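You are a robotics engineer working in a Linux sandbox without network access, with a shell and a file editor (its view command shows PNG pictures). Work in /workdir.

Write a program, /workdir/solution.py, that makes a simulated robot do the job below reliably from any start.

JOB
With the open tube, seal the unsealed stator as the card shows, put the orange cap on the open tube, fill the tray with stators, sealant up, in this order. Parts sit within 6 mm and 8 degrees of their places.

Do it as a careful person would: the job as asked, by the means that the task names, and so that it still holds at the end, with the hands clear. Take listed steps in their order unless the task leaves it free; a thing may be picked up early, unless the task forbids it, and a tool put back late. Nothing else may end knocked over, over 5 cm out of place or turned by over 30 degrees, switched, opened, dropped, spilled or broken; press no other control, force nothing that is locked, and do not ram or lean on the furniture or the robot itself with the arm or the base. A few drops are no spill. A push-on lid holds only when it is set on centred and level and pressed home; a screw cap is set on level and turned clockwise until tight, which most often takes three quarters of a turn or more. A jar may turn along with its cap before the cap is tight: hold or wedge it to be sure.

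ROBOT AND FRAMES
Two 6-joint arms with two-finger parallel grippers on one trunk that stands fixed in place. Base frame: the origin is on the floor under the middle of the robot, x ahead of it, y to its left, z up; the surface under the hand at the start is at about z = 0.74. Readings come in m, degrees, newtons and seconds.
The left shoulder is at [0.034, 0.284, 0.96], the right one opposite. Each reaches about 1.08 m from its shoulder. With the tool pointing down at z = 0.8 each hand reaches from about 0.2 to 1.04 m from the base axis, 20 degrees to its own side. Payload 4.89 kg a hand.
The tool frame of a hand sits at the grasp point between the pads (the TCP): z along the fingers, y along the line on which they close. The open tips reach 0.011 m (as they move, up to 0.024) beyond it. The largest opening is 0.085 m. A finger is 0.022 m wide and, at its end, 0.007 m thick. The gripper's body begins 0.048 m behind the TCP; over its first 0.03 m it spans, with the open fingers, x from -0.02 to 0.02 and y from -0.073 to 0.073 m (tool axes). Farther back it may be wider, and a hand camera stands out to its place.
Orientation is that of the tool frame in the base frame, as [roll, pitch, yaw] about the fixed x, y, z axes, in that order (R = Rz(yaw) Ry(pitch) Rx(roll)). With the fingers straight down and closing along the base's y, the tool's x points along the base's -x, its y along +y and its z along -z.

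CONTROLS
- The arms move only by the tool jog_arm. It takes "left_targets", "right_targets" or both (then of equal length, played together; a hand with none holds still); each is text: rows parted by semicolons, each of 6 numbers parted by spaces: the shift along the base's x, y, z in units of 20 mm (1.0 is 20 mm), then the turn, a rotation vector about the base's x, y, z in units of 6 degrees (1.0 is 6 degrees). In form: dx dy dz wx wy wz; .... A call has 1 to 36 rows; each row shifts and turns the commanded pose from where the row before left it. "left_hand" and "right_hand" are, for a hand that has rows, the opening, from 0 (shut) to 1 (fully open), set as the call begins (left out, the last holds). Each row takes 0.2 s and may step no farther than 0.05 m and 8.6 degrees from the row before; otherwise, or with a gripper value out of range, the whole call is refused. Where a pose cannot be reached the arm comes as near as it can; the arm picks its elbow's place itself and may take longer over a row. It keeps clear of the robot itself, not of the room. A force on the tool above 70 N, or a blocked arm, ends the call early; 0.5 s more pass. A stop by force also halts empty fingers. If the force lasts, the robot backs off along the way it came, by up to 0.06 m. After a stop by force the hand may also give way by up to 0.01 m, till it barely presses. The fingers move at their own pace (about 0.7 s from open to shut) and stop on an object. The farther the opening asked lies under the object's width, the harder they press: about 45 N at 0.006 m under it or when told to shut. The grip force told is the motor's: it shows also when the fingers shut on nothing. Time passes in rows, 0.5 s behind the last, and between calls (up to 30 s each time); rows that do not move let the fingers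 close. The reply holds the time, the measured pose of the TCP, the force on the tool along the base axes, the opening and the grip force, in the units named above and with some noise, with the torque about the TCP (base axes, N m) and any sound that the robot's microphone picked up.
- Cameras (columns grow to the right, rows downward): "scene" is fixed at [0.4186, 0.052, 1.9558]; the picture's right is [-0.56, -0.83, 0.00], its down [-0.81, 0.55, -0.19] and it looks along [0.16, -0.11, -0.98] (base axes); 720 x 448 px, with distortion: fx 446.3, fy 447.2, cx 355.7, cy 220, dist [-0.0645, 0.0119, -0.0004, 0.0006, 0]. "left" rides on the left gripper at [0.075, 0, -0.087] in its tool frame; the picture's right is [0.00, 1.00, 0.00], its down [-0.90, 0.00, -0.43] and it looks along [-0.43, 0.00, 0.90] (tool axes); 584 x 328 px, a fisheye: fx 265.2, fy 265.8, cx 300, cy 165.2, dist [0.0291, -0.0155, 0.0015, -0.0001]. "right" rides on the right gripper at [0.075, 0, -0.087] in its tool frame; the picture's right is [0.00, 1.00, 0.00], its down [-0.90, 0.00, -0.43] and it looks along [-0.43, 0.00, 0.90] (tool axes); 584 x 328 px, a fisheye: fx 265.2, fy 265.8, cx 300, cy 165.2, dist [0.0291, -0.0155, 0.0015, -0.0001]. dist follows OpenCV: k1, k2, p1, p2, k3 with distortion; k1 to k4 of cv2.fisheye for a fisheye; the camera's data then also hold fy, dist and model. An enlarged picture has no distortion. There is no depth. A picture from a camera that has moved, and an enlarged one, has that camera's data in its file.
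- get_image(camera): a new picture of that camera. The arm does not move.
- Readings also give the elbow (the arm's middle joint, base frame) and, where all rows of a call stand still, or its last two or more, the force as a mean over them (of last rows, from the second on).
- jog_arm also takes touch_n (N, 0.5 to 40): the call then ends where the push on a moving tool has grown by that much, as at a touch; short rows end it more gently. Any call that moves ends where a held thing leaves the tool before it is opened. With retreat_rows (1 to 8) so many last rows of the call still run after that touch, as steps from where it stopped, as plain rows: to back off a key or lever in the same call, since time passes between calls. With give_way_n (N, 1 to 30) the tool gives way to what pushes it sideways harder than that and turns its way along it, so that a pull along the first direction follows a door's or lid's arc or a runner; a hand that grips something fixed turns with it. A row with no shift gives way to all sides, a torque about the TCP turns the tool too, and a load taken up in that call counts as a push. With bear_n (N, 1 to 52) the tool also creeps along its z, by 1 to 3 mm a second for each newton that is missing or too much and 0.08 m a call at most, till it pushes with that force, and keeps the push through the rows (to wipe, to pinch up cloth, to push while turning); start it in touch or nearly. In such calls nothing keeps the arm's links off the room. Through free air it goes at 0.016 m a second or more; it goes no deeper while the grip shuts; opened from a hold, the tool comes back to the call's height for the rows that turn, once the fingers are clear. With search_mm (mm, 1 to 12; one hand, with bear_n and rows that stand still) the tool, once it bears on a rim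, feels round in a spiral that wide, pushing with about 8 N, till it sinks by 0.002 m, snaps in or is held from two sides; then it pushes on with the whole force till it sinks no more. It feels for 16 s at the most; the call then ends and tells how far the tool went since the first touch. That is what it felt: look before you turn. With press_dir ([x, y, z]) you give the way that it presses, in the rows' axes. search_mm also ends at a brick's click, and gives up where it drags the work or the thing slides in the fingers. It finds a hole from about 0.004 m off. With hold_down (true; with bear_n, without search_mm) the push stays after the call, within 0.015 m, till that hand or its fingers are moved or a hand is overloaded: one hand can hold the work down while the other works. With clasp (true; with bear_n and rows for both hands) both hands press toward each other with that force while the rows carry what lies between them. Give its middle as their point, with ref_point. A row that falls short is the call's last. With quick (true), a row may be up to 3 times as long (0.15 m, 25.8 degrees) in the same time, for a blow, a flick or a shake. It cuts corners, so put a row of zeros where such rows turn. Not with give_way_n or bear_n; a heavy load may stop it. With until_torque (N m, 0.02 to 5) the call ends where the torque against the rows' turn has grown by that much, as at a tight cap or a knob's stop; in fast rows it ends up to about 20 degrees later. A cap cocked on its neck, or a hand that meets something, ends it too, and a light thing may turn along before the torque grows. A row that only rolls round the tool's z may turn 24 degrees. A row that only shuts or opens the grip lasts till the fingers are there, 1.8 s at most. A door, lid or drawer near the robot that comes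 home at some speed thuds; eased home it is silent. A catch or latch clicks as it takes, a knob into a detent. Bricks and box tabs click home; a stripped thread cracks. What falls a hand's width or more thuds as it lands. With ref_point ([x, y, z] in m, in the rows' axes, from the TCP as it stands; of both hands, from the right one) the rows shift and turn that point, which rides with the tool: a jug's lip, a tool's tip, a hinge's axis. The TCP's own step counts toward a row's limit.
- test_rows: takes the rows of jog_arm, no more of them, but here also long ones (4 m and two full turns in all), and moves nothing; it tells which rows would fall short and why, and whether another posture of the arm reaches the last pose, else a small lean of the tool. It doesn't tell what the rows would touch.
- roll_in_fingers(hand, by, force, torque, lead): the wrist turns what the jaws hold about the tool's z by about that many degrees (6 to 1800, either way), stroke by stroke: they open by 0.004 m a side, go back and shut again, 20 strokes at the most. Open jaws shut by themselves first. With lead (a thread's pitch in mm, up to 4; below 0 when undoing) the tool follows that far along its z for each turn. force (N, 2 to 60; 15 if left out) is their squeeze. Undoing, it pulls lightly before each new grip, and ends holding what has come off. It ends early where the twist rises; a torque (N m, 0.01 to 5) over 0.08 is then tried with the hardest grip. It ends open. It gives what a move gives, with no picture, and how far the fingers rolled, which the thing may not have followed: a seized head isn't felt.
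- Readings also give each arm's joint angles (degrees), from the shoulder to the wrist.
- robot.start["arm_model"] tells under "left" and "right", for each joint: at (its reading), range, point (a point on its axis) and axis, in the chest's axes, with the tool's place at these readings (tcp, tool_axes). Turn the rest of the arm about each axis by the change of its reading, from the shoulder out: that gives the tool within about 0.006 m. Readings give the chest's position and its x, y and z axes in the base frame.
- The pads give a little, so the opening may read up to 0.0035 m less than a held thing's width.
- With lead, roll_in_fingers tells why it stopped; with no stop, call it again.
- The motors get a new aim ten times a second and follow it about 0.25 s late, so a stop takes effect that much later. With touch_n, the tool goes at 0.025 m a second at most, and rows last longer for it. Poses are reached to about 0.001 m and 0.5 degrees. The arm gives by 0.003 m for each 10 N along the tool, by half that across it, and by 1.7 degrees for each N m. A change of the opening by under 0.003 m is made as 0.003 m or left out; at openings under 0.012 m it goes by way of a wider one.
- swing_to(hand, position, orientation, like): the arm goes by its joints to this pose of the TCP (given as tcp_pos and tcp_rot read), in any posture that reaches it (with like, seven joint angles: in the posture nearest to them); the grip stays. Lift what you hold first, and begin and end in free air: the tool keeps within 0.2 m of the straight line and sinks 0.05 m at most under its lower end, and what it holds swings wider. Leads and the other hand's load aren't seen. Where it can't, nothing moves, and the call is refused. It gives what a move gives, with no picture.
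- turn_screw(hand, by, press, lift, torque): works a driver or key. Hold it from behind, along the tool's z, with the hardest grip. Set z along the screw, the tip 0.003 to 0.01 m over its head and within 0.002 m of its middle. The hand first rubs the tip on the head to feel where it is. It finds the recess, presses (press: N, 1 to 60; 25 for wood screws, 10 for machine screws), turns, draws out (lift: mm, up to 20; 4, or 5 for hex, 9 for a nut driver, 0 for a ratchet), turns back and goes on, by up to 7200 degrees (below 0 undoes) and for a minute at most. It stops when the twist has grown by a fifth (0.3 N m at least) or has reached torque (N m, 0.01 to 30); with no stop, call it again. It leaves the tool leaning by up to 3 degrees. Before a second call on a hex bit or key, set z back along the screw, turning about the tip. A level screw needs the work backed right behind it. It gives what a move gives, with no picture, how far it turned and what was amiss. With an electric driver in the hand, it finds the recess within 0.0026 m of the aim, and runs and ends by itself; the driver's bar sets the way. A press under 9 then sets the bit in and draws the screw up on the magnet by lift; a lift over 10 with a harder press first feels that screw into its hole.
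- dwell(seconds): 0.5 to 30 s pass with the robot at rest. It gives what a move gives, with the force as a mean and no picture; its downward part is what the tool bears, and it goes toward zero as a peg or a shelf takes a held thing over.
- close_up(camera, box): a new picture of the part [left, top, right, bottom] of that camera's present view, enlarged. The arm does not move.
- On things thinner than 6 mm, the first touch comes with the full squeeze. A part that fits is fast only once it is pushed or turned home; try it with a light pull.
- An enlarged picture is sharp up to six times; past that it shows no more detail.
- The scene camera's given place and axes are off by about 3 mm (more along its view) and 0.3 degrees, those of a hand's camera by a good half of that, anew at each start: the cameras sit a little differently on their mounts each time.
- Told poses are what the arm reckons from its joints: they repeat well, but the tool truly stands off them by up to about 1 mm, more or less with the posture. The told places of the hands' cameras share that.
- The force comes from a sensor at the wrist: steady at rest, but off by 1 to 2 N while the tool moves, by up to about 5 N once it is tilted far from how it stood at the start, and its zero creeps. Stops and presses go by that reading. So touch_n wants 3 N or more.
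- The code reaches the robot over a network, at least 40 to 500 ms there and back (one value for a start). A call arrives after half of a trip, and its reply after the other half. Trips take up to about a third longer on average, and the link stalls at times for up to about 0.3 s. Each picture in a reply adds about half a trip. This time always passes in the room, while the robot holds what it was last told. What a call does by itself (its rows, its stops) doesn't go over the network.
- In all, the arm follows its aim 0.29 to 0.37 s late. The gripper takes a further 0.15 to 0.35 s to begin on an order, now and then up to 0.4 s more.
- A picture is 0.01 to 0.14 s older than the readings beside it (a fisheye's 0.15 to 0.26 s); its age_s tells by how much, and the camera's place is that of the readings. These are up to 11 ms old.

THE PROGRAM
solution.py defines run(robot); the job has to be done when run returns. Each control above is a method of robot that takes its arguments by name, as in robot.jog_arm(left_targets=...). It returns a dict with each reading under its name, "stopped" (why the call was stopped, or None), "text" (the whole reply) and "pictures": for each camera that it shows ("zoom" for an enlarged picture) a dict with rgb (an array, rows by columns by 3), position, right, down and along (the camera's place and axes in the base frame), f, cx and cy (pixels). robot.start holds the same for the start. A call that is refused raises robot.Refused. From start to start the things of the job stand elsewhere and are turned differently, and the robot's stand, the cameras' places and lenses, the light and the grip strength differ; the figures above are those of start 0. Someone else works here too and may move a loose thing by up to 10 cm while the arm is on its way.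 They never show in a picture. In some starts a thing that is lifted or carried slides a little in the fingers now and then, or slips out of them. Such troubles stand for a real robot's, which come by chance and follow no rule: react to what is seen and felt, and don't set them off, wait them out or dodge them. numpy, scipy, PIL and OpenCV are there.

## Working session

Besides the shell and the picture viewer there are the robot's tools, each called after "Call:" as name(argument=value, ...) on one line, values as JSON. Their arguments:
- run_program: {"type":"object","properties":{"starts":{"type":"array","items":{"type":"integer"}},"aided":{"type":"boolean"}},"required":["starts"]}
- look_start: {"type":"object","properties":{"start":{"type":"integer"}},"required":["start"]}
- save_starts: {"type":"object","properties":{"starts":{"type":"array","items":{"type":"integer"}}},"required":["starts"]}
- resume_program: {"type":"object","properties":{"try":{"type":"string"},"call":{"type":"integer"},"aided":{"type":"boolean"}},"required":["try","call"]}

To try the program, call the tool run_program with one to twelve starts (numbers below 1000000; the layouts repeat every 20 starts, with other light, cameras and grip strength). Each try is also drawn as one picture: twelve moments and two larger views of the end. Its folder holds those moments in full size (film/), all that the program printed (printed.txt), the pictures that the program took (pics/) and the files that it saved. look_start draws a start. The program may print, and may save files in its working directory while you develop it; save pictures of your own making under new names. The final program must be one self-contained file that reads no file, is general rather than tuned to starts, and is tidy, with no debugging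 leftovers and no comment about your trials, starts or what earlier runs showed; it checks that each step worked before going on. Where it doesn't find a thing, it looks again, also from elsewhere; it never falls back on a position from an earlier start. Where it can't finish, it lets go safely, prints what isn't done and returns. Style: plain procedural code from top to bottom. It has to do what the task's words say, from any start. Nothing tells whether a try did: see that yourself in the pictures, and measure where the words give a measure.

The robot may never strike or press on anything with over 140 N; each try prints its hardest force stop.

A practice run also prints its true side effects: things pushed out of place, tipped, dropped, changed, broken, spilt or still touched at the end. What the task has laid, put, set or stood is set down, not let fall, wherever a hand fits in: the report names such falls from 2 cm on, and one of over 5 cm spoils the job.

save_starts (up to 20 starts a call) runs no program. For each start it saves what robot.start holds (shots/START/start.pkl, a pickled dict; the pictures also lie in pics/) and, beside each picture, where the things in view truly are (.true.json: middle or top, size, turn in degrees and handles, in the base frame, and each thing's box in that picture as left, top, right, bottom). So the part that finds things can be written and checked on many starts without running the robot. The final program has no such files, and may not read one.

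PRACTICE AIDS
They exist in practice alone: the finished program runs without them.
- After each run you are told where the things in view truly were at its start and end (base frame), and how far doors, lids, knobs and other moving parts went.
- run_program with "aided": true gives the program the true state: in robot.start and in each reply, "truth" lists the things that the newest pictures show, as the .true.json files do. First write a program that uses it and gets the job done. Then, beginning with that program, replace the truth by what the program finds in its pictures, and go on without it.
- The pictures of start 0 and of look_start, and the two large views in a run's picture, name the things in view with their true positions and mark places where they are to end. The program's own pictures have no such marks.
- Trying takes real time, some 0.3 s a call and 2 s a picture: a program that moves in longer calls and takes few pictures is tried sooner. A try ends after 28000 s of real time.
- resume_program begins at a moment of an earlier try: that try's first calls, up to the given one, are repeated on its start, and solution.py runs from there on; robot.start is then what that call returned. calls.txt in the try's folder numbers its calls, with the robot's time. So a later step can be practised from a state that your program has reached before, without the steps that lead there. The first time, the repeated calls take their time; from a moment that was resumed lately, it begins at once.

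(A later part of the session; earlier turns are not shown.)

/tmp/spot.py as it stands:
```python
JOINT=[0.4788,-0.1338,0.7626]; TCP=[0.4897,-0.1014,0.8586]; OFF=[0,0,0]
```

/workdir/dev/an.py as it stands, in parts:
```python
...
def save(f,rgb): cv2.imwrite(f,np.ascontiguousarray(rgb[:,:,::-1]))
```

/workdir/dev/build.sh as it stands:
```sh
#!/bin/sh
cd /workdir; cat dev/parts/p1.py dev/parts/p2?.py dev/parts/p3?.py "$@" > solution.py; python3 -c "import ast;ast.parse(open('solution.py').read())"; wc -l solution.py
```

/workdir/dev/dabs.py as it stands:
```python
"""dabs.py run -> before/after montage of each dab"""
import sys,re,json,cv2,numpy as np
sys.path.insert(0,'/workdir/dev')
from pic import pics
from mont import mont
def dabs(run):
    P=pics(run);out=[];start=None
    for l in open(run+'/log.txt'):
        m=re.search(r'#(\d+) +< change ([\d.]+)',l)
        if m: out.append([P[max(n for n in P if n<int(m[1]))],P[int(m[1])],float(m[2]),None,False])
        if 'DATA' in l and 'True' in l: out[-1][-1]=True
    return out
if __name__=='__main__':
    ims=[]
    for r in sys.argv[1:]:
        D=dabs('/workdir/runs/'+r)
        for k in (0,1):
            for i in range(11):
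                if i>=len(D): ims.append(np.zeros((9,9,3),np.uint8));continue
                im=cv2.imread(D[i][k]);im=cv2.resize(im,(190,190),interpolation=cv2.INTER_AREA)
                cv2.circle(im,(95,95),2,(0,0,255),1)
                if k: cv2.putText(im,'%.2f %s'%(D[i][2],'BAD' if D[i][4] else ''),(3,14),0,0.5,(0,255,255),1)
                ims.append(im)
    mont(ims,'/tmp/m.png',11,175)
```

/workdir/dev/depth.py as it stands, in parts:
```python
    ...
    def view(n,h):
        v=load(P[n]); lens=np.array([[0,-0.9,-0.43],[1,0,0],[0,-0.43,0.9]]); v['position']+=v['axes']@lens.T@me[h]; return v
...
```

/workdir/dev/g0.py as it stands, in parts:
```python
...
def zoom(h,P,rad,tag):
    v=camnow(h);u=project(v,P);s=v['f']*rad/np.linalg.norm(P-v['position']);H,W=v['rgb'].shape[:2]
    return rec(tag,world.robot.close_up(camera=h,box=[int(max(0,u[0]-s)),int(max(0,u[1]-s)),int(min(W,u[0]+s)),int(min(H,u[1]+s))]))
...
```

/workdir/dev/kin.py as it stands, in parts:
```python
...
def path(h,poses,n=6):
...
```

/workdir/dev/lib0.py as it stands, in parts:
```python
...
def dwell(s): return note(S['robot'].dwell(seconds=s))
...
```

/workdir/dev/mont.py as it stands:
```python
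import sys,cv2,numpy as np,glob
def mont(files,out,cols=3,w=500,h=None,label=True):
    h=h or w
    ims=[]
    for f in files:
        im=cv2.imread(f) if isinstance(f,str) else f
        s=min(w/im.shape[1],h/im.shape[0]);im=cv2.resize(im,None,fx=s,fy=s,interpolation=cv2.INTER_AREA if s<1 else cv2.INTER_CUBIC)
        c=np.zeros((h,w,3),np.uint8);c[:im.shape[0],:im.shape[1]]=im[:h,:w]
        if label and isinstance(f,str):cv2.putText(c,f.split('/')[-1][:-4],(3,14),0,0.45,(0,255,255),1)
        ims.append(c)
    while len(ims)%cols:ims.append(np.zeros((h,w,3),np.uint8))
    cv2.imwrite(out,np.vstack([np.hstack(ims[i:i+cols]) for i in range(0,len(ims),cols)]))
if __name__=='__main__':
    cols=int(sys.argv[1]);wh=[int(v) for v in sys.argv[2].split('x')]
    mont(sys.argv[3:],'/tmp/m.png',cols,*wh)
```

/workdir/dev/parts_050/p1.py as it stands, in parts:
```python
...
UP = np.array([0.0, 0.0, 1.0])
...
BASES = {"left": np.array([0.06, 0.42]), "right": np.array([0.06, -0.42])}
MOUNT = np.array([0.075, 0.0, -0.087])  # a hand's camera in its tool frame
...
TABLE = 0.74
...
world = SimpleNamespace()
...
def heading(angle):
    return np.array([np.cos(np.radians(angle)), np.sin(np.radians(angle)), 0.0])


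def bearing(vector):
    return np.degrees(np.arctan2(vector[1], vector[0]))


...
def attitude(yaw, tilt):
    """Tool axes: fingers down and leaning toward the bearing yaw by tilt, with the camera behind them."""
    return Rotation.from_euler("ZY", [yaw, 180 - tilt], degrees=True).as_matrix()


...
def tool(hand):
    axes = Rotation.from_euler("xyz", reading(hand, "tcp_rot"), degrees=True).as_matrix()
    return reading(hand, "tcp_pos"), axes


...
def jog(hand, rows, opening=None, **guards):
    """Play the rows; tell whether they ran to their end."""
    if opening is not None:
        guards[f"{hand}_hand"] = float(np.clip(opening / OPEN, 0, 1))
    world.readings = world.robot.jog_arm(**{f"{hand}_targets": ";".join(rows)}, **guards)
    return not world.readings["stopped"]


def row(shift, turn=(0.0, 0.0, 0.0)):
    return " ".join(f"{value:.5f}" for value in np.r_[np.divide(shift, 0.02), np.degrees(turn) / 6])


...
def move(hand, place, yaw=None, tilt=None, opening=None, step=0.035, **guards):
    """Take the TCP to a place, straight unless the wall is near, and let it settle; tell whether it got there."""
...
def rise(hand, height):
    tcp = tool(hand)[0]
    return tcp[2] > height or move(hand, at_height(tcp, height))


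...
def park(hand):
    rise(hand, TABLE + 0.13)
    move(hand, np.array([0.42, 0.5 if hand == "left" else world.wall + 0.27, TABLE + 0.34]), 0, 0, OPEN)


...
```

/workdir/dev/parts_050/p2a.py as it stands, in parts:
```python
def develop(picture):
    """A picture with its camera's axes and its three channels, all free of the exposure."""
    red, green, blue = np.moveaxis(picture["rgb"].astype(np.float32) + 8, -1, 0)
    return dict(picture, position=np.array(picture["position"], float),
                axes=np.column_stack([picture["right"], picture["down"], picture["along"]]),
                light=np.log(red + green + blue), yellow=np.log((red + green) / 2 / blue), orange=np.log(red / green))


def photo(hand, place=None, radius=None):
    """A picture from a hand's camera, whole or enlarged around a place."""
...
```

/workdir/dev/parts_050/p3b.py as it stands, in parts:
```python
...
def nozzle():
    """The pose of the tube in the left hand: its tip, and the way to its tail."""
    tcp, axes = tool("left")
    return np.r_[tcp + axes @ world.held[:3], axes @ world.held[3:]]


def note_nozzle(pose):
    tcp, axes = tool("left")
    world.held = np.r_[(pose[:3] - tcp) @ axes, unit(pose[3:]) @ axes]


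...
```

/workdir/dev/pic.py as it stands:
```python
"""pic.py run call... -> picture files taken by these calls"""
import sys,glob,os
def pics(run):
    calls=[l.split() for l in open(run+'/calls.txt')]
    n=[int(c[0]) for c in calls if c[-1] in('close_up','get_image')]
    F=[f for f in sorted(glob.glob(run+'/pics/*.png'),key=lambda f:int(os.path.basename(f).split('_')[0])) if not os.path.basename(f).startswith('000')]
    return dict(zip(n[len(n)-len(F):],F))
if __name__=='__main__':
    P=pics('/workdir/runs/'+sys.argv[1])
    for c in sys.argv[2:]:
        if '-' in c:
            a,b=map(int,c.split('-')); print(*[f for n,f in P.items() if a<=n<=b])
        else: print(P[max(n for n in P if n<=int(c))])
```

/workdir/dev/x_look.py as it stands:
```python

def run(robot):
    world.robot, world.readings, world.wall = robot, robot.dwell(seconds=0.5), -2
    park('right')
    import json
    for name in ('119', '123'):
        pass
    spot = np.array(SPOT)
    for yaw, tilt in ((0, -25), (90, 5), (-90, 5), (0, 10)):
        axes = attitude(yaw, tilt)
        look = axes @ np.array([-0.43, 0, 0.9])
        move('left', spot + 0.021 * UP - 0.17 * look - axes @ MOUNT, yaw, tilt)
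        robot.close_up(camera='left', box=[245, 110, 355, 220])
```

View /tmp/m.png

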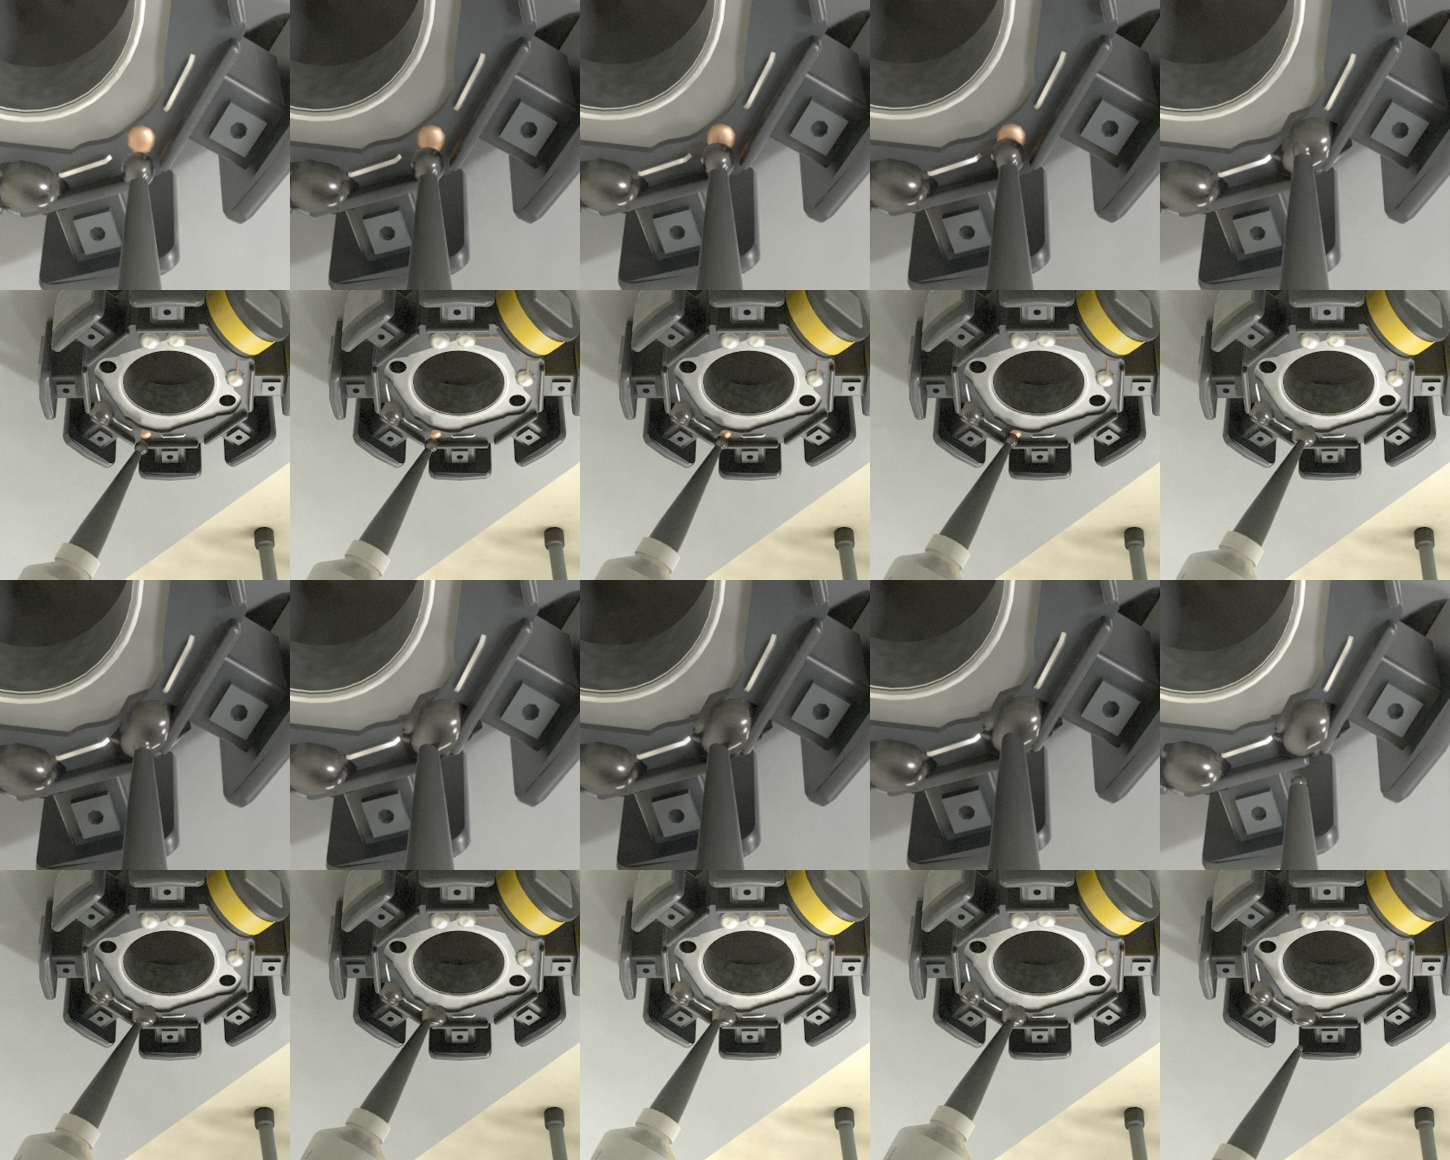

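```bash
cd /workdir && cat > dev/x_descend.py <<'EOF'

def run(robot):
    world.robot, world.readings, world.wall = robot, robot.dwell(seconds=0.5), -2
    world.mount_error = {h: np.zeros(3) for h in BASES}
    world.lens = {}
    for hand in ["left"]:
        view, (tcp, axes) = develop(robot.get_image(camera=hand)["pictures"][hand]), tool(hand)
        world.lens[hand] = dict(view, position=(view["position"] - tcp) @ axes, axes=axes.T @ view["axes"])
    joint = np.array(JOINT)
    tcp, axes = tool("left")
    note_nozzle(np.r_[joint + 0.016 * UP + (tcp - np.array(TCP)), 0.19, 0.53, 0.826])
    out = heading(bearing(joint - [0.4866, -0.1551, 0]))
    M = np.array([out, np.cross(UP, out), UP])
    seen = []
    for step in PATH:
        aim = joint + np.array(step) / 1000 @ M
        jog("left", [row((aim - nozzle()[:3]) * [0.7, 0.7, 0.85])])
        seen.append(str(((nozzle()[:3] - joint) * 1000 @ M.T).round(1)))
        photo("left", joint, 0.012)
    print(*seen)
EOF
cat > dev/desc.py <<'EOF'
import sys,glob,cv2,numpy as np
sys.path.insert(0,'/workdir/dev')
from mont import mont
n=int(sys.argv[1]); ims=[]
for r in sys.argv[2:]:
    for f in sorted(glob.glob('/workdir/runs/%s/pics/*zoom.png'%r))[-n:]:
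        im=cv2.imread(f); h=im.shape[0]; im=im[h//5:-h//5,h//5:-h//5]; ims.append((255*(im/255)**0.6).astype(np.uint8))
mont(ims,'/tmp/m.png',min(n,10),min(200,1700//min(n,10)))
EOF
echo "JOINT=[0.4788,-0.1338,0.7626]; TCP=[0.4897,-0.1014,0.8586]; PATH=[(0,0,9),(0,0,6),(0,0,4.5),(0,0,3.6)]+[(0.6*k,0,3.4) for k in range(1,10)]+[(4,0,16)]" > /tmp/spot.py; dev/build.sh /tmp/spot.py dev/x_descend.py
```

```text
1201 solution.py
```

Call:
resume_program(try="050_start123", call=96)

```text
start 123: the program ran to its end; ended at 178 s after 30 calls; force stops 0; side effects: batch tube is still touched; picture: runs/053_start123/film.png
truly, at the start (base frame, m): open tube middle [0.496, 0.051, 0.75], turned -80.0 degrees; unsealed stator middle [0.487, -0.155, 0.753], turned -94.0 degrees; taped stator middle [0.517, 0.279, 0.753], turned 64.0 degrees; taped stator middle [0.644, 0.216, 0.753], turned -84.0 degrees; taped stator middle [0.906, 0.233, 0.753], turned 61.0 degrees; taped stator middle [0.615, 0.486, 0.753], turned -20.0 degrees; taped stator middle [0.662, 0.336, 0.753], turned -40.0 degrees; taped stator middle [0.855, 0.406, 0.753], turned 88.0 degrees; taped stator middle [0.625, -0.418, 0.753], turned 130.0 degrees; taped stator middle [0.811, -0.385, 0.753], turned 104.0 degrees; taped stator middle [0.838, -0.536, 0.753], turned -93.0 degrees; taped stator middle [0.495, -0.599, 0.753], turned -95.0 degrees; taped stator middle [0.668, -0.544, 0.753], turned -112.0 degrees; orange cap middle [0.525, -0.256, 0.76], turned -84.0 degrees; batch stator tray middle [0.76, -0.08, 0.758], turned 0.0 degrees; white plug middle [0.615, 0.58, 0.746], turned 90.0 degrees
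truly, at the end (base frame, m): open tube middle [0.492, -0.084, 0.848], turned 70.0 degrees; unsealed stator middle [0.487, -0.155, 0.753], turned -94.0 degrees; taped stator middle [0.517, 0.279, 0.753], turned 64.0 degrees; taped stator middle [0.644, 0.216, 0.753], turned -84.0 degrees; taped stator middle [0.906, 0.233, 0.753], turned 61.0 degrees; taped stator middle [0.615, 0.486, 0.753], turned -20.0 degrees; taped stator middle [0.662, 0.336, 0.753], turned -40.0 degrees; taped stator middle [0.855, 0.406, 0.753], turned 88.0 degrees; taped stator middle [0.625, -0.418, 0.753], turned 130.0 degrees; taped stator middle [0.811, -0.385, 0.753], turned 104.0 degrees; taped stator middle [0.838, -0.536, 0.753], turned -93.0 degrees; taped stator middle [0.495, -0.599, 0.753], turned -95.0 degrees; taped stator middle [0.668, -0.544, 0.753], turned -112.0 degrees; orange cap middle [0.525, -0.256, 0.76], turned -84.0 degrees; batch stator tray middle [0.76, -0.08, 0.758], turned 0.0 degrees
[ 0.  -0.1 10.5] [-0.1 -0.   6. ] [-0.  -0.3  5. ] [-0.1 -0.2  4. ] [1.  0.  3.8] [ 1.2 -0.1  2.5] [0.9 0.2 3.9] [1.9 0.5 3.6] [ 3.1 -0.4  3.5] [ 3.1 -0.4  3.4] [ 4.  -0.1  3.5] [4.1 0.1 3.4] [5.  0.2 3.2] [ 5.4  0.6 14.2]
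```

```bash
cd /workdir && python3 dev/desc.py 10 053_start123
```

```text
(no output)
```

View /tmp/m.png

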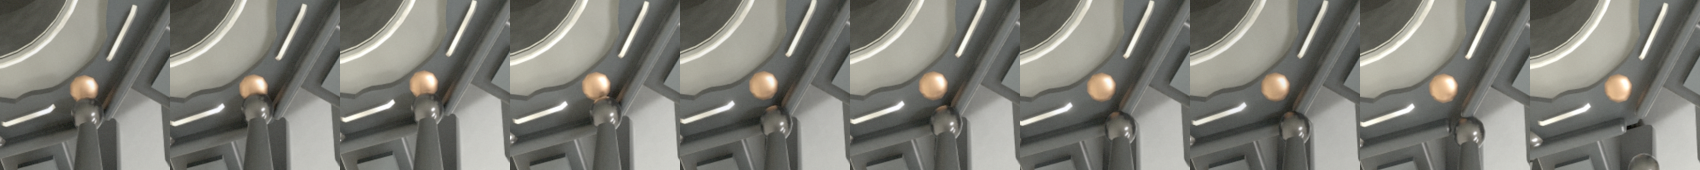

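```bash
cd /workdir && sed -n 95,111p runs/050_start123/calls.txt | cut -c1-200; python3 dev/dabs.py 050_start123 050_start119
```

```text
95 161.5 s jog_arm
96 161.6 s close_up
97 162.0 s close_up
98 163.0 s jog_arm
99 163.8 s jog_arm
100 164.7 s jog_arm
101 165.6 s jog_arm
102 166.5 s jog_arm
103 167.4 s jog_arm
104 168.3 s jog_arm
105 169.2 s jog_arm
106 170.1 s jog_arm
107 172.7 s dwell
108 174.0 s jog_arm
109 174.1 s close_up
110 175.9 s jog_arm
111 176.0 s close_up
```

View /tmp/m.png

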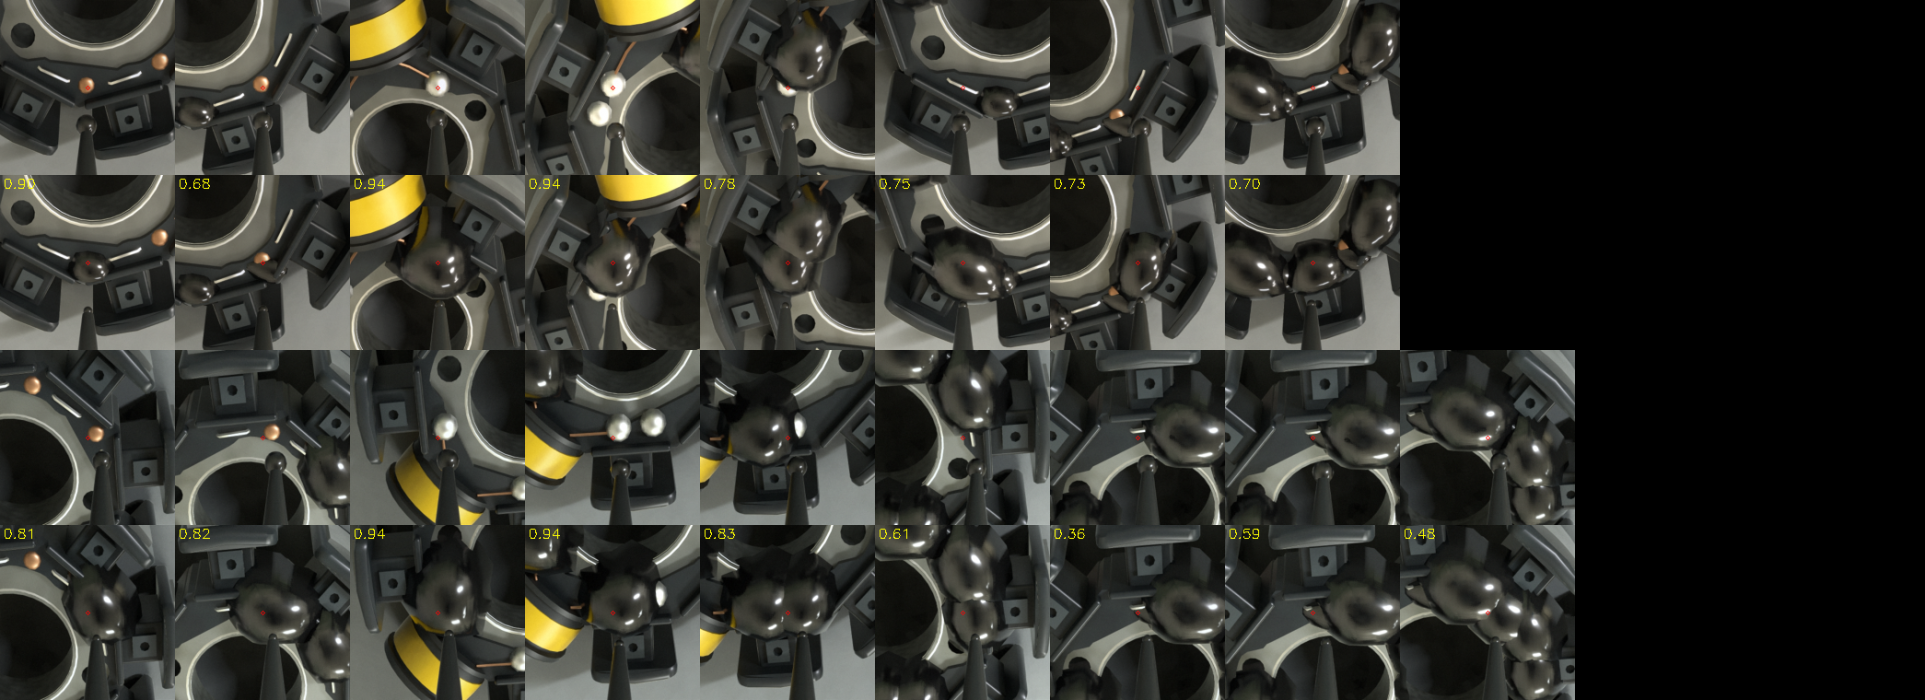

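```bash
cd /workdir && cat > solution.py <<'EOF'
def run(robot):
    robot.close_up(camera="left", box=[250, 70, 350, 170])
    robot.dwell(seconds=1)
    robot.close_up(camera="left", box=[250, 70, 350, 170])
EOF
ls runs | awk -F_ '{print $1}' | uniq -c | awk '{printf "%s:%s ", $2, $1}'; head -3 runs/051_start123/calls.txt; ls runs/051_start123 runs/051_start123/film
```

```text
002:1 003:1 004:1 005:1 006:1 007:1 008:1 009:1 010:1 011:1 012:1 013:1 014:1 015:1 016:1 017:1 018:1 019:1 020:1 021:1 022:3 023:1 024:1 025:1 026:1 027:8 028:3 029:1 030:4 031:1 032:1 033:1 034:1 035:1 036:1 037:1 038:1 039:1 040:1 041:6 042:1 043:8 045:1 046:6 047:6 048:1 049:5 050:8 051:1 052:1 053:1 1 2.9 s jog_arm
2 5.4 s jog_arm
3 5.5 s get_image
runs/051_start123:
calls.txt
film
film.png
pics
printed.txt
solution.py

runs/051_start123/film:
00_0s.png
01_31s.png
02_51s.png
03_92s.png
04_116s.png
05_137s.png
06_170s.png
07_200s.png
08_249s.png
09_314s.png
10_368s.png
11_448s.png
```

Call:
resume_program(try="050_start123", call=141)

```text
start 123: the program ran to its end; ended at 214 s after 3 calls; force stops 0; side effects: batch tube is still touched; picture: runs/054_start123/film.png
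truly, at the start (base frame, m): open tube middle [0.496, 0.051, 0.75], turned -80.0 degrees; unsealed stator middle [0.487, -0.155, 0.753], turned -94.0 degrees; taped stator middle [0.517, 0.279, 0.753], turned 64.0 degrees; taped stator middle [0.644, 0.216, 0.753], turned -84.0 degrees; taped stator middle [0.906, 0.233, 0.753], turned 61.0 degrees; taped stator middle [0.615, 0.486, 0.753], turned -20.0 degrees; taped stator middle [0.662, 0.336, 0.753], turned -40.0 degrees; taped stator middle [0.855, 0.406, 0.753], turned 88.0 degrees; taped stator middle [0.625, -0.418, 0.753], turned 130.0 degrees; taped stator middle [0.811, -0.385, 0.753], turned 104.0 degrees; taped stator middle [0.838, -0.536, 0.753], turned -93.0 degrees; taped stator middle [0.495, -0.599, 0.753], turned -95.0 degrees; taped stator middle [0.668, -0.544, 0.753], turned -112.0 degrees; orange cap middle [0.525, -0.256, 0.76], turned -84.0 degrees; batch stator tray middle [0.76, -0.08, 0.758], turned 0.0 degrees; white plug middle [0.615, 0.58, 0.746], turned 90.0 degrees
truly, at the end (base frame, m): open tube middle [0.489, -0.125, 0.852], turned 70.0 degrees; unsealed stator middle [0.487, -0.155, 0.753], turned -94.0 degrees; taped stator middle [0.517, 0.279, 0.753], turned 64.0 degrees; taped stator middle [0.644, 0.216, 0.753], turned -84.0 degrees; taped stator middle [0.906, 0.233, 0.753], turned 61.0 degrees; taped stator middle [0.615, 0.486, 0.753], turned -20.0 degrees; taped stator middle [0.662, 0.336, 0.753], turned -40.0 degrees; taped stator middle [0.855, 0.406, 0.753], turned 88.0 degrees; taped stator middle [0.625, -0.418, 0.753], turned 130.0 degrees; taped stator middle [0.811, -0.385, 0.753], turned 104.0 degrees; taped stator middle [0.838, -0.536, 0.753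], turned -93.0 degrees; taped stator middle [0.495, -0.599, 0.753], turned -95.0 degrees; taped stator middle [0.668, -0.544, 0.753], turned -112.0 degrees; orange cap middle [0.525, -0.256, 0.76], turned -84.0 degrees; batch stator tray middle [0.76, -0.08, 0.758], turned 0.0 degrees
```

```bash
cd /workdir && ls runs/054_start123/pics; python3 dev/mont.py 3 500x500 $(ls runs/054_start123/pics/*zoom*.png | tail -2) $(python3 -c "
import sys; sys.path.insert(0,'dev')
from pic import pics
print(pics('runs/050_start123')[142])")
```

```text
171_zoom.json
171_zoom.png
173_zoom.json
173_zoom.png
```

View /tmp/m.png

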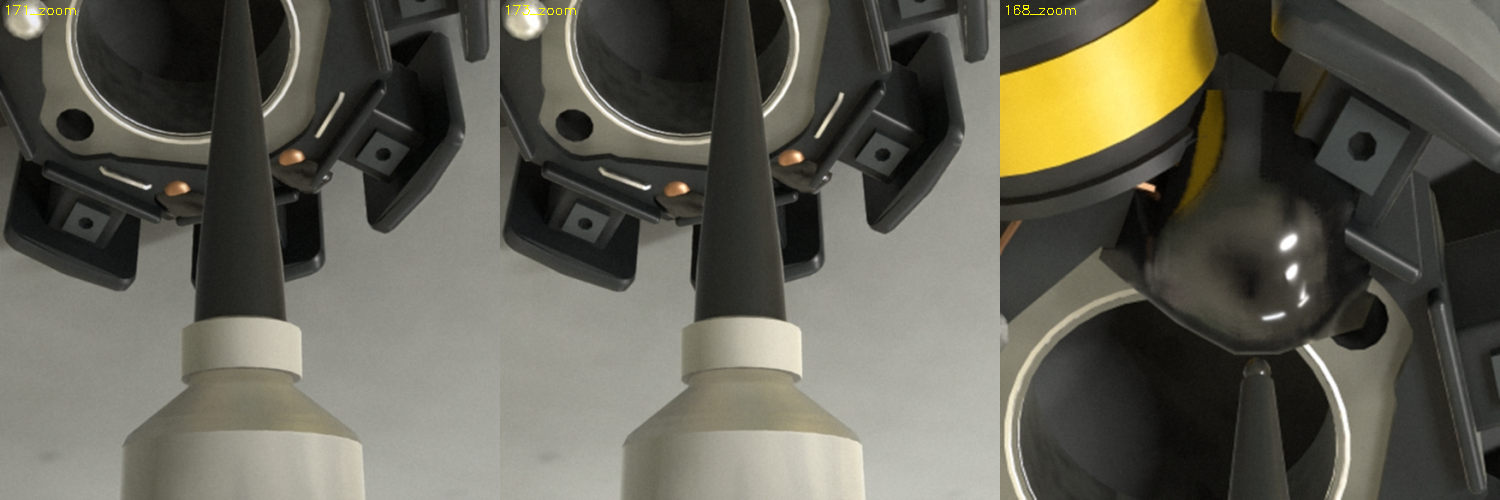

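```bash
cd /workdir && echo "SPOT=[0.487,-0.155,0.74]" > /tmp/spot.py; dev/build.sh /tmp/spot.py dev/x_look.py
```

```text
1194 solution.py
```

Call:
resume_program(try="050_start123", call=321)

```text
start 123: the program ran to its end; ended at 452 s after 10 calls; force stops 0; side effects: harm booked: fouled (batch stator0, law seal: 0 to 1); harm booked: stray ml (batch stator0, law seal: 0.0 to 0.1122); picture: runs/055_start123/film.png
truly, at the start (base frame, m): open tube middle [0.496, 0.051, 0.75], turned -80.0 degrees; unsealed stator middle [0.487, -0.155, 0.753], turned -94.0 degrees; taped stator middle [0.517, 0.279, 0.753], turned 64.0 degrees; taped stator middle [0.644, 0.216, 0.753], turned -84.0 degrees; taped stator middle [0.906, 0.233, 0.753], turned 61.0 degrees; taped stator middle [0.615, 0.486, 0.753], turned -20.0 degrees; taped stator middle [0.662, 0.336, 0.753], turned -40.0 degrees; taped stator middle [0.855, 0.406, 0.753], turned 88.0 degrees; taped stator middle [0.625, -0.418, 0.753], turned 130.0 degrees; taped stator middle [0.811, -0.385, 0.753], turned 104.0 degrees; taped stator middle [0.838, -0.536, 0.753], turned -93.0 degrees; taped stator middle [0.495, -0.599, 0.753], turned -95.0 degrees; taped stator middle [0.668, -0.544, 0.753], turned -112.0 degrees; orange cap middle [0.525, -0.256, 0.76], turned -84.0 degrees; batch stator tray middle [0.76, -0.08, 0.758], turned 0.0 degrees; white plug middle [0.615, 0.58, 0.746], turned 90.0 degrees
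truly, at the end (base frame, m): open tube middle [0.495, 0.053, 0.75], turned -80.0 degrees; unsealed stator middle [0.487, -0.155, 0.753], turned -94.0 degrees; taped stator middle [0.517, 0.279, 0.753], turned 64.0 degrees; taped stator middle [0.644, 0.216, 0.753], turned -84.0 degrees; taped stator middle [0.906, 0.233, 0.753], turned 61.0 degrees; taped stator middle [0.615, 0.486, 0.753], turned -20.0 degrees; taped stator middle [0.662, 0.336, 0.753], turned -40.0 degrees; taped stator middle [0.855, 0.406, 0.753], turned 88.0 degrees; taped stator middle [0.625, -0.418, 0.753], turned 130.0 degrees; taped stator middle [0.811, -0.385, 0.753], turned 104.0 degrees; taped stator middle [0.838, -0.536, 0.753], turned -93.0 degrees; taped stator middle [0.495, -0.599, 0.753], turned -95.0 degrees; taped stator middle [0.668, -0.544, 0.753], turned -112.0 degrees; orange cap middle [0.525, -0.256, 0.76], turned -84.0 degrees; batch stator tray middle [0.76, -0.08, 0.758], turned 0.0 degrees
```

```bash
cd /workdir && python3 dev/mont.py 2 550x550 $(ls runs/055_start123/pics/*zoom*.png | tail -4)
```

```text
(no output)
```

View /tmp/m.png

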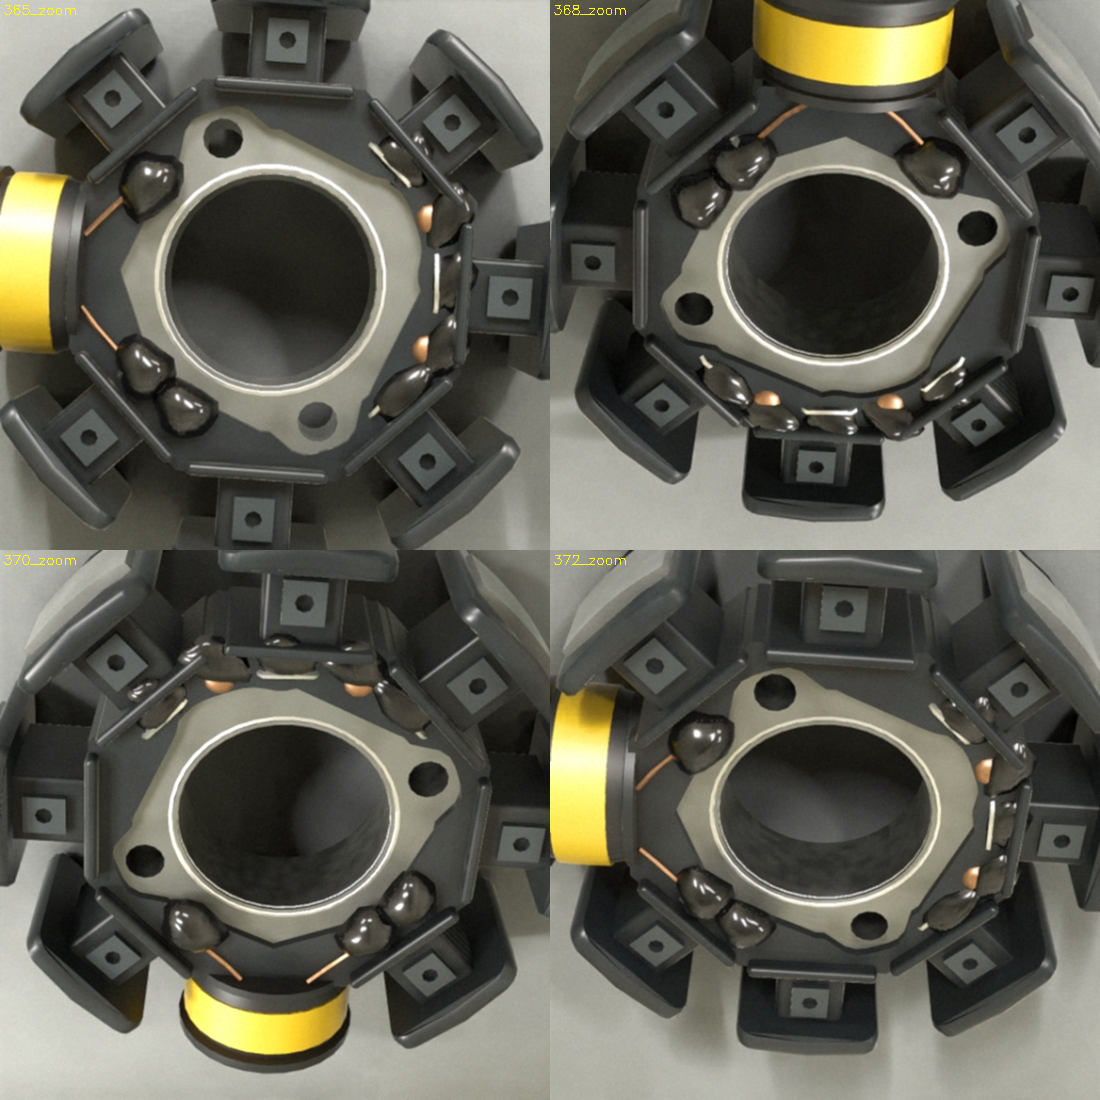

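```bash
cd /workdir && sed -n 319,322p runs/050_start123/calls.txt; ls runs/051_start123/pics runs/055_start123/pics runs/054_start123/pics; ls runs/052_start123/pics | head -5; for k in 116 117 118 119 120 121 122; do echo $k $(grep "< seal_joints" runs/050_start$k/log.txt | tail -1 | cut -c1-14) $(grep "> dab" runs/050_start$k/log.txt | tail -1 | cut -c1-70) $(grep -c "> touch_joint" runs/050_start$k/log.txt); done
```

```text
319 419.2 s jog_arm
320 423.5 s jog_arm
321 428.4 s jog_arm
322 430.2 s jog_arm
runs/051_start123/pics:
364_zoom.json
364_zoom.png
366_zoom.json
366_zoom.png
368_zoom.json
368_zoom.png
370_zoom.json
370_zoom.png

runs/054_start123/pics:
171_zoom.json
171_zoom.png
173_zoom.json
173_zoom.png

runs/055_start123/pics:
365_zoom.json
365_zoom.png
368_zoom.json
368_zoom.png
370_zoom.json
370_zoom.png
372_zoom.json
372_zoom.png
118_zoom.json
118_zoom.png
120_left.json
120_left.png
121_right.json
116 486.6 #319 < 454.4 #296 > dab ([ 0.3936 -0.1704 0.74 86.8091 0. 0. ] 9
117 507.7 #296 < 471.8 #273 > dab ([ 0.436 0.0039 0.74 -18.1094 0. 0 8
118 722.9 #371 < 690.6 #348 > dab ([ 0.4841 -0.2101 0.74 2.4722 0. 0. ] 8
119 789.2 #409 < 753.6 #386 > dab ([ 0.3944 -0.1038 0.74 29.8698 0. 0. ] 9
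120 544.8 #323 < 512.7 #300 > dab ([ 0.4413 -0.189 0.74 -22.0884 0. 0 8
121 403.5 #290 < 374.9 #267 > dab ([ 0.5055 -0.228 0.74 15.3838 0. 0. ] 8
122 552.4 #328 < 516.2 #305 > dab ([ 0.4494 -0.1016 0.74 64.7965 0. 0. ] 9
```

```bash
cd /workdir && cat > dev/mklook.py <<'EOF'
"""mklook.py run... -> solution.py that photographs the sealed stator; prints the calls to resume at"""
import sys,re,os
spots={}
for r in sys.argv[1:]:
    L=open(f'/workdir/runs/{r}/log.txt').read()
    t,n=re.findall(r'([\d.]+) #(\d+) +< seal_joints',L)[-1]
    spots[float(t)]=[float(x) for x in re.findall(r'> dab \(\[(.*?)\]',L)[-1].split()]
    print(r,n)
open('/tmp/spot.py','w').write('SPOTS=%r\n'%spots+'''
def run(robot):
    world.robot, world.readings, world.wall = robot, robot.dwell(seconds=0.5), -2
    pose = np.array(SPOTS[min(SPOTS, key=lambda t: abs(t - world.readings["clock"]))])
    rise("left", TABLE + 0.13)
    park('right')
    for yaw, tilt in ((0, -25), (90, 5)):
        axes = attitude(yaw, tilt)
        move('left', pose[:3] + 0.021 * UP - 0.17 * (axes @ np.array([-0.43, 0, 0.9])) - axes @ MOUNT, yaw, tilt)
        robot.close_up(camera='left', box=[230, 95, 370, 235])
    np.save("pose.npy", pose)
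''')
os.system('/workdir/dev/build.sh /tmp/spot.py')
EOF
python3 dev/mklook.py 050_start11{6,7,8,9} 050_start12{0,1,2,3}
```

```text
1192 solution.py
050_start116 319
050_start117 296
050_start118 371
050_start119 409
050_start120 323
050_start121 290
050_start122 328
050_start123 318
```

Call:
resume_program(try="050_start116", call=319)

```text
start 116: the program ran to its end; ended at 503 s after 7 calls; force stops 0; side effects: none; picture: runs/056_start116/film.png
truly, at the start (base frame, m): open tube middle [0.431, 0.009, 0.75], turned -88.0 degrees; unsealed stator middle [0.392, -0.171, 0.753], turned 87.0 degrees; taped stator middle [0.404, 0.177, 0.753], turned 107.0 degrees; taped stator middle [0.608, 0.188, 0.753], turned -145.0 degrees; taped stator middle [0.811, 0.195, 0.753], turned 154.0 degrees; taped stator middle [0.408, 0.346, 0.753], turned -159.0 degrees; taped stator middle [0.567, 0.338, 0.753], turned -91.0 degrees; taped stator middle [0.676, 0.37, 0.753], turned 154.0 degrees; taped stator middle [0.453, -0.438, 0.753], turned -174.0 degrees; taped stator middle [0.585, -0.456, 0.753], turned 98.0 degrees; taped stator middle [0.727, -0.485, 0.753], turned 89.0 degrees; taped stator middle [0.396, -0.592, 0.753], turned -42.0 degrees; taped stator middle [0.585, -0.59, 0.753], turned -150.0 degrees; orange cap middle [0.42, -0.298, 0.76], turned -92.0 degrees; batch stator tray middle [0.66, -0.13, 0.758], turned 0.0 degrees
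truly, at the end (base frame, m): open tube middle [0.421, 0.009, 0.75], turned -87.0 degrees; unsealed stator middle [0.392, -0.171, 0.753], turned 87.0 degrees; taped stator middle [0.404, 0.177, 0.753], turned 107.0 degrees; taped stator middle [0.608, 0.188, 0.753], turned -145.0 degrees; taped stator middle [0.811, 0.195, 0.753], turned 154.0 degrees; taped stator middle [0.408, 0.346, 0.753], turned -159.0 degrees; taped stator middle [0.567, 0.338, 0.753], turned -91.0 degrees; taped stator middle [0.676, 0.37, 0.753], turned 154.0 degrees; taped stator middle [0.453, -0.438, 0.753], turned -174.0 degrees; taped stator middle [0.585, -0.456, 0.753], turned 98.0 degrees; taped stator middle [0.727, -0.485, 0.753], turned 89.0 degrees; taped stator middle [0.396, -0.592, 0.753], turned -42.0 degrees; taped stator middle [0.585, -0.59, 0.753], turned -150.0 degrees; orange cap middle [0.42, -0.298, 0.76], turned -92.0 degrees; batch stator tray middle [0.66, -0.13, 0.758], turned 0.0 degrees
```

Call:
resume_program(try="050_start119", call=409)

```text
start 119: the program ran to its end; ended at 806 s after 7 calls; force stops 0; side effects: none; picture: runs/057_start119/film.png
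truly, at the start (base frame, m): open tube middle [0.422, 0.09, 0.75], turned -83.0 degrees; unsealed stator middle [0.395, -0.102, 0.753], turned 30.0 degrees; taped stator middle [0.415, 0.3, 0.753], turned -53.0 degrees; taped stator middle [0.53, 0.276, 0.753], turned -88.0 degrees; taped stator middle [0.649, 0.275, 0.753], turned 66.0 degrees; taped stator middle [0.414, 0.46, 0.753], turned -156.0 degrees; taped stator middle [0.555, 0.39, 0.753], turned -35.0 degrees; taped stator middle [0.686, 0.441, 0.753], turned 48.0 degrees; taped stator middle [0.387, -0.32, 0.753], turned 73.0 degrees; taped stator middle [0.564, -0.337, 0.753], turned 22.0 degrees; taped stator middle [0.789, -0.371, 0.753], turned -34.0 degrees; taped stator middle [0.43, -0.488, 0.753], turned -63.0 degrees; taped stator middle [0.606, -0.493, 0.753], turned 33.0 degrees; orange cap middle [0.438, -0.218, 0.76], turned -87.0 degrees; batch stator tray middle [0.66, -0.03, 0.758], turned 0.0 degrees
truly, at the end (base frame, m): open tube middle [0.422, 0.089, 0.75], turned 97.0 degrees; unsealed stator middle [0.395, -0.104, 0.753], turned 30.0 degrees; taped stator middle [0.415, 0.3, 0.753], turned -53.0 degrees; taped stator middle [0.53, 0.276, 0.753], turned -88.0 degrees; taped stator middle [0.649, 0.275, 0.753], turned 66.0 degrees; taped stator middle [0.414, 0.46, 0.753], turned -156.0 degrees; taped stator middle [0.555, 0.39, 0.753], turned -35.0 degrees; taped stator middle [0.686, 0.441, 0.753], turned 48.0 degrees; taped stator middle [0.387, -0.32, 0.753], turned 73.0 degrees; taped stator middle [0.564, -0.337, 0.753], turned 22.0 degrees; taped stator middle [0.789, -0.371, 0.753], turned -34.0 degrees; taped stator middle [0.43, -0.488, 0.753], turned -63.0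 degrees; taped stator middle [0.606, -0.493, 0.753], turned 33.0 degrees; orange cap middle [0.438, -0.218, 0.76], turned -87.0 degrees; batch stator tray middle [0.662, -0.03, 0.758], turned -1.0 degrees
```

Call:
resume_program(try="050_start121", call=290)

```text
start 121: the program ran to its end; ended at 417 s after 7 calls; force stops 0; side effects: none; picture: runs/058_start121/film.png
truly, at the start (base frame, m): open tube middle [0.486, -0.065, 0.75], turned -94.0 degrees; unsealed stator middle [0.505, -0.228, 0.753], turned 15.0 degrees; taped stator middle [0.537, 0.23, 0.753], turned 122.0 degrees; taped stator middle [0.676, 0.222, 0.753], turned -34.0 degrees; taped stator middle [0.852, 0.21, 0.753], turned -102.0 degrees; taped stator middle [0.517, 0.378, 0.753], turned 165.0 degrees; taped stator middle [0.692, 0.348, 0.753], turned -158.0 degrees; taped stator middle [0.889, 0.347, 0.753], turned -132.0 degrees; taped stator middle [0.501, -0.477, 0.753], turned 72.0 degrees; taped stator middle [0.645, -0.477, 0.753], turned 12.0 degrees; taped stator middle [0.94, -0.445, 0.753], turned 48.0 degrees; taped stator middle [0.547, -0.606, 0.753], turned 45.0 degrees; taped stator middle [0.76, -0.589, 0.753], turned 72.0 degrees; orange cap middle [0.442, -0.369, 0.76], turned -98.0 degrees; batch stator tray middle [0.76, -0.13, 0.758], turned 0.0 degrees
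truly, at the end (base frame, m): open tube middle [0.484, -0.064, 0.75], turned -94.0 degrees; unsealed stator middle [0.505, -0.228, 0.753], turned 15.0 degrees; taped stator middle [0.537, 0.23, 0.753], turned 122.0 degrees; taped stator middle [0.676, 0.222, 0.753], turned -34.0 degrees; taped stator middle [0.852, 0.21, 0.753], turned -102.0 degrees; taped stator middle [0.517, 0.378, 0.753], turned 165.0 degrees; taped stator middle [0.692, 0.348, 0.753], turned -158.0 degrees; taped stator middle [0.889, 0.347, 0.753], turned -132.0 degrees; taped stator middle [0.501, -0.477, 0.753], turned 72.0 degrees; taped stator middle [0.645, -0.477, 0.753], turned 12.0 degrees; taped stator middle [0.94, -0.445, 0.753], turned 48.0 degrees; taped stator middle [0.547, -0.606, 0.753], turned 45.0 degrees; taped stator middle [0.76, -0.589, 0.753], turned 72.0 degrees; orange cap middle [0.442, -0.369, 0.76], turned -98.0 degrees; batch stator tray middle [0.76, -0.13, 0.758], turned 0.0 degrees
```

```bash
cd /workdir && python3 dev/mont.py 3 600x600 $(for r in runs/05[678]_*; do ls $r/pics/*zoom*.png | tail -2 | head -1; done)
```

```text
(no output)
```

View /tmp/m.png

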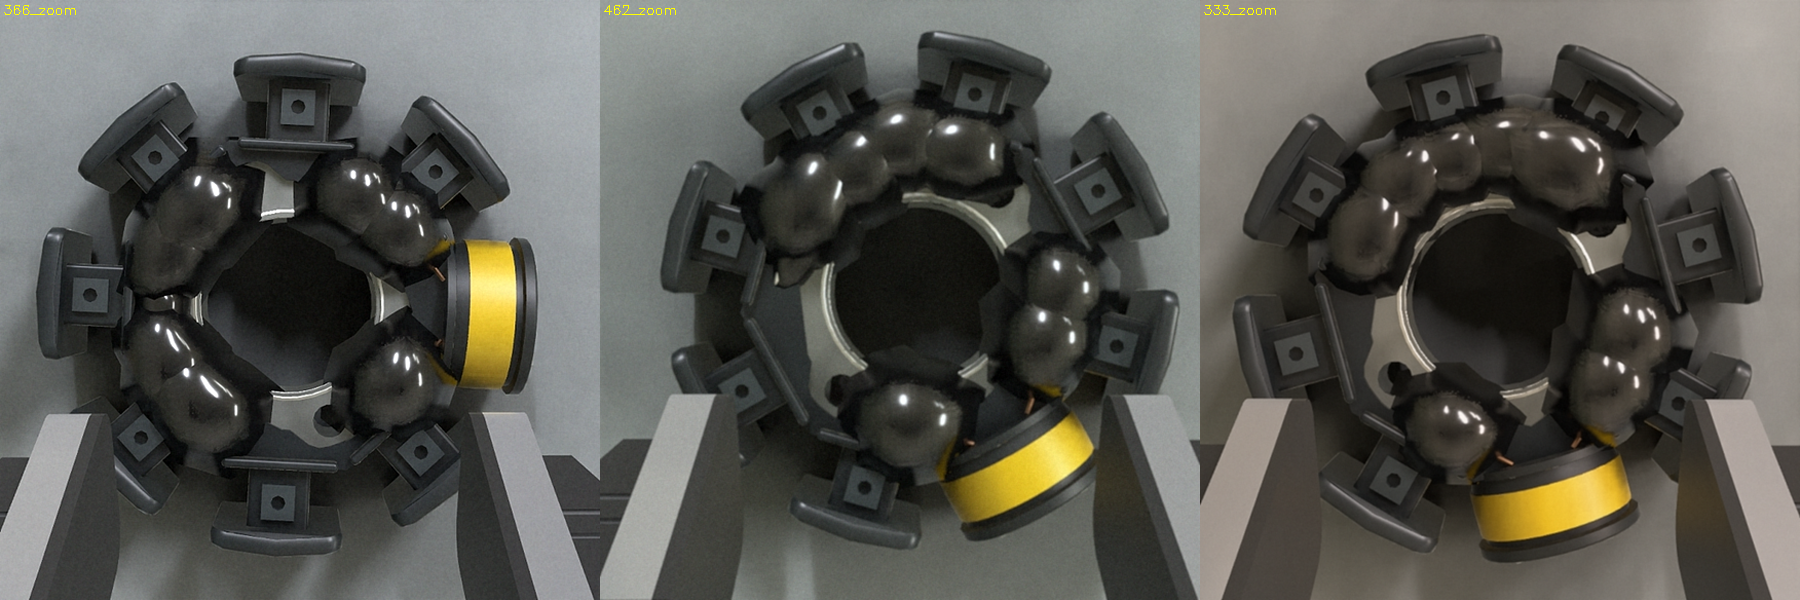

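Call:
resume_program(try="050_start116", call=319)

```text
start 116: the program ran to its end; ended at 503 s after 7 calls; force stops 0; side effects: none; picture: runs/059_start116/film.png
truly, at the start (base frame, m): open tube middle [0.431, 0.009, 0.75], turned -88.0 degrees; unsealed stator middle [0.392, -0.171, 0.753], turned 87.0 degrees; taped stator middle [0.404, 0.177, 0.753], turned 107.0 degrees; taped stator middle [0.608, 0.188, 0.753], turned -145.0 degrees; taped stator middle [0.811, 0.195, 0.753], turned 154.0 degrees; taped stator middle [0.408, 0.346, 0.753], turned -159.0 degrees; taped stator middle [0.567, 0.338, 0.753], turned -91.0 degrees; taped stator middle [0.676, 0.37, 0.753], turned 154.0 degrees; taped stator middle [0.453, -0.438, 0.753], turned -174.0 degrees; taped stator middle [0.585, -0.456, 0.753], turned 98.0 degrees; taped stator middle [0.727, -0.485, 0.753], turned 89.0 degrees; taped stator middle [0.396, -0.592, 0.753], turned -42.0 degrees; taped stator middle [0.585, -0.59, 0.753], turned -150.0 degrees; orange cap middle [0.42, -0.298, 0.76], turned -92.0 degrees; batch stator tray middle [0.66, -0.13, 0.758], turned 0.0 degrees
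truly, at the end (base frame, m): open tube middle [0.421, 0.009, 0.75], turned -87.0 degrees; unsealed stator middle [0.392, -0.171, 0.753], turned 87.0 degrees; taped stator middle [0.404, 0.177, 0.753], turned 107.0 degrees; taped stator middle [0.608, 0.188, 0.753], turned -145.0 degrees; taped stator middle [0.811, 0.195, 0.753], turned 154.0 degrees; taped stator middle [0.567, 0.338, 0.753], turned -91.0 degrees; taped stator middle [0.676, 0.37, 0.753], turned 154.0 degrees; taped stator middle [0.453, -0.438, 0.753], turned -174.0 degrees; taped stator middle [0.585, -0.456, 0.753], turned 98.0 degrees; taped stator middle [0.727, -0.485, 0.753], turned 89.0 degrees; taped stator middle [0.396, -0.592, 0.753], turned -42.0 degrees; taped stator middle [0.585, -0.59, 0.753], turned -150.0 degrees; orange cap middle [0.42, -0.298, 0.76], turned -92.0 degrees; batch stator tray middle [0.66, -0.13, 0.758], turned 0.0 degrees
```

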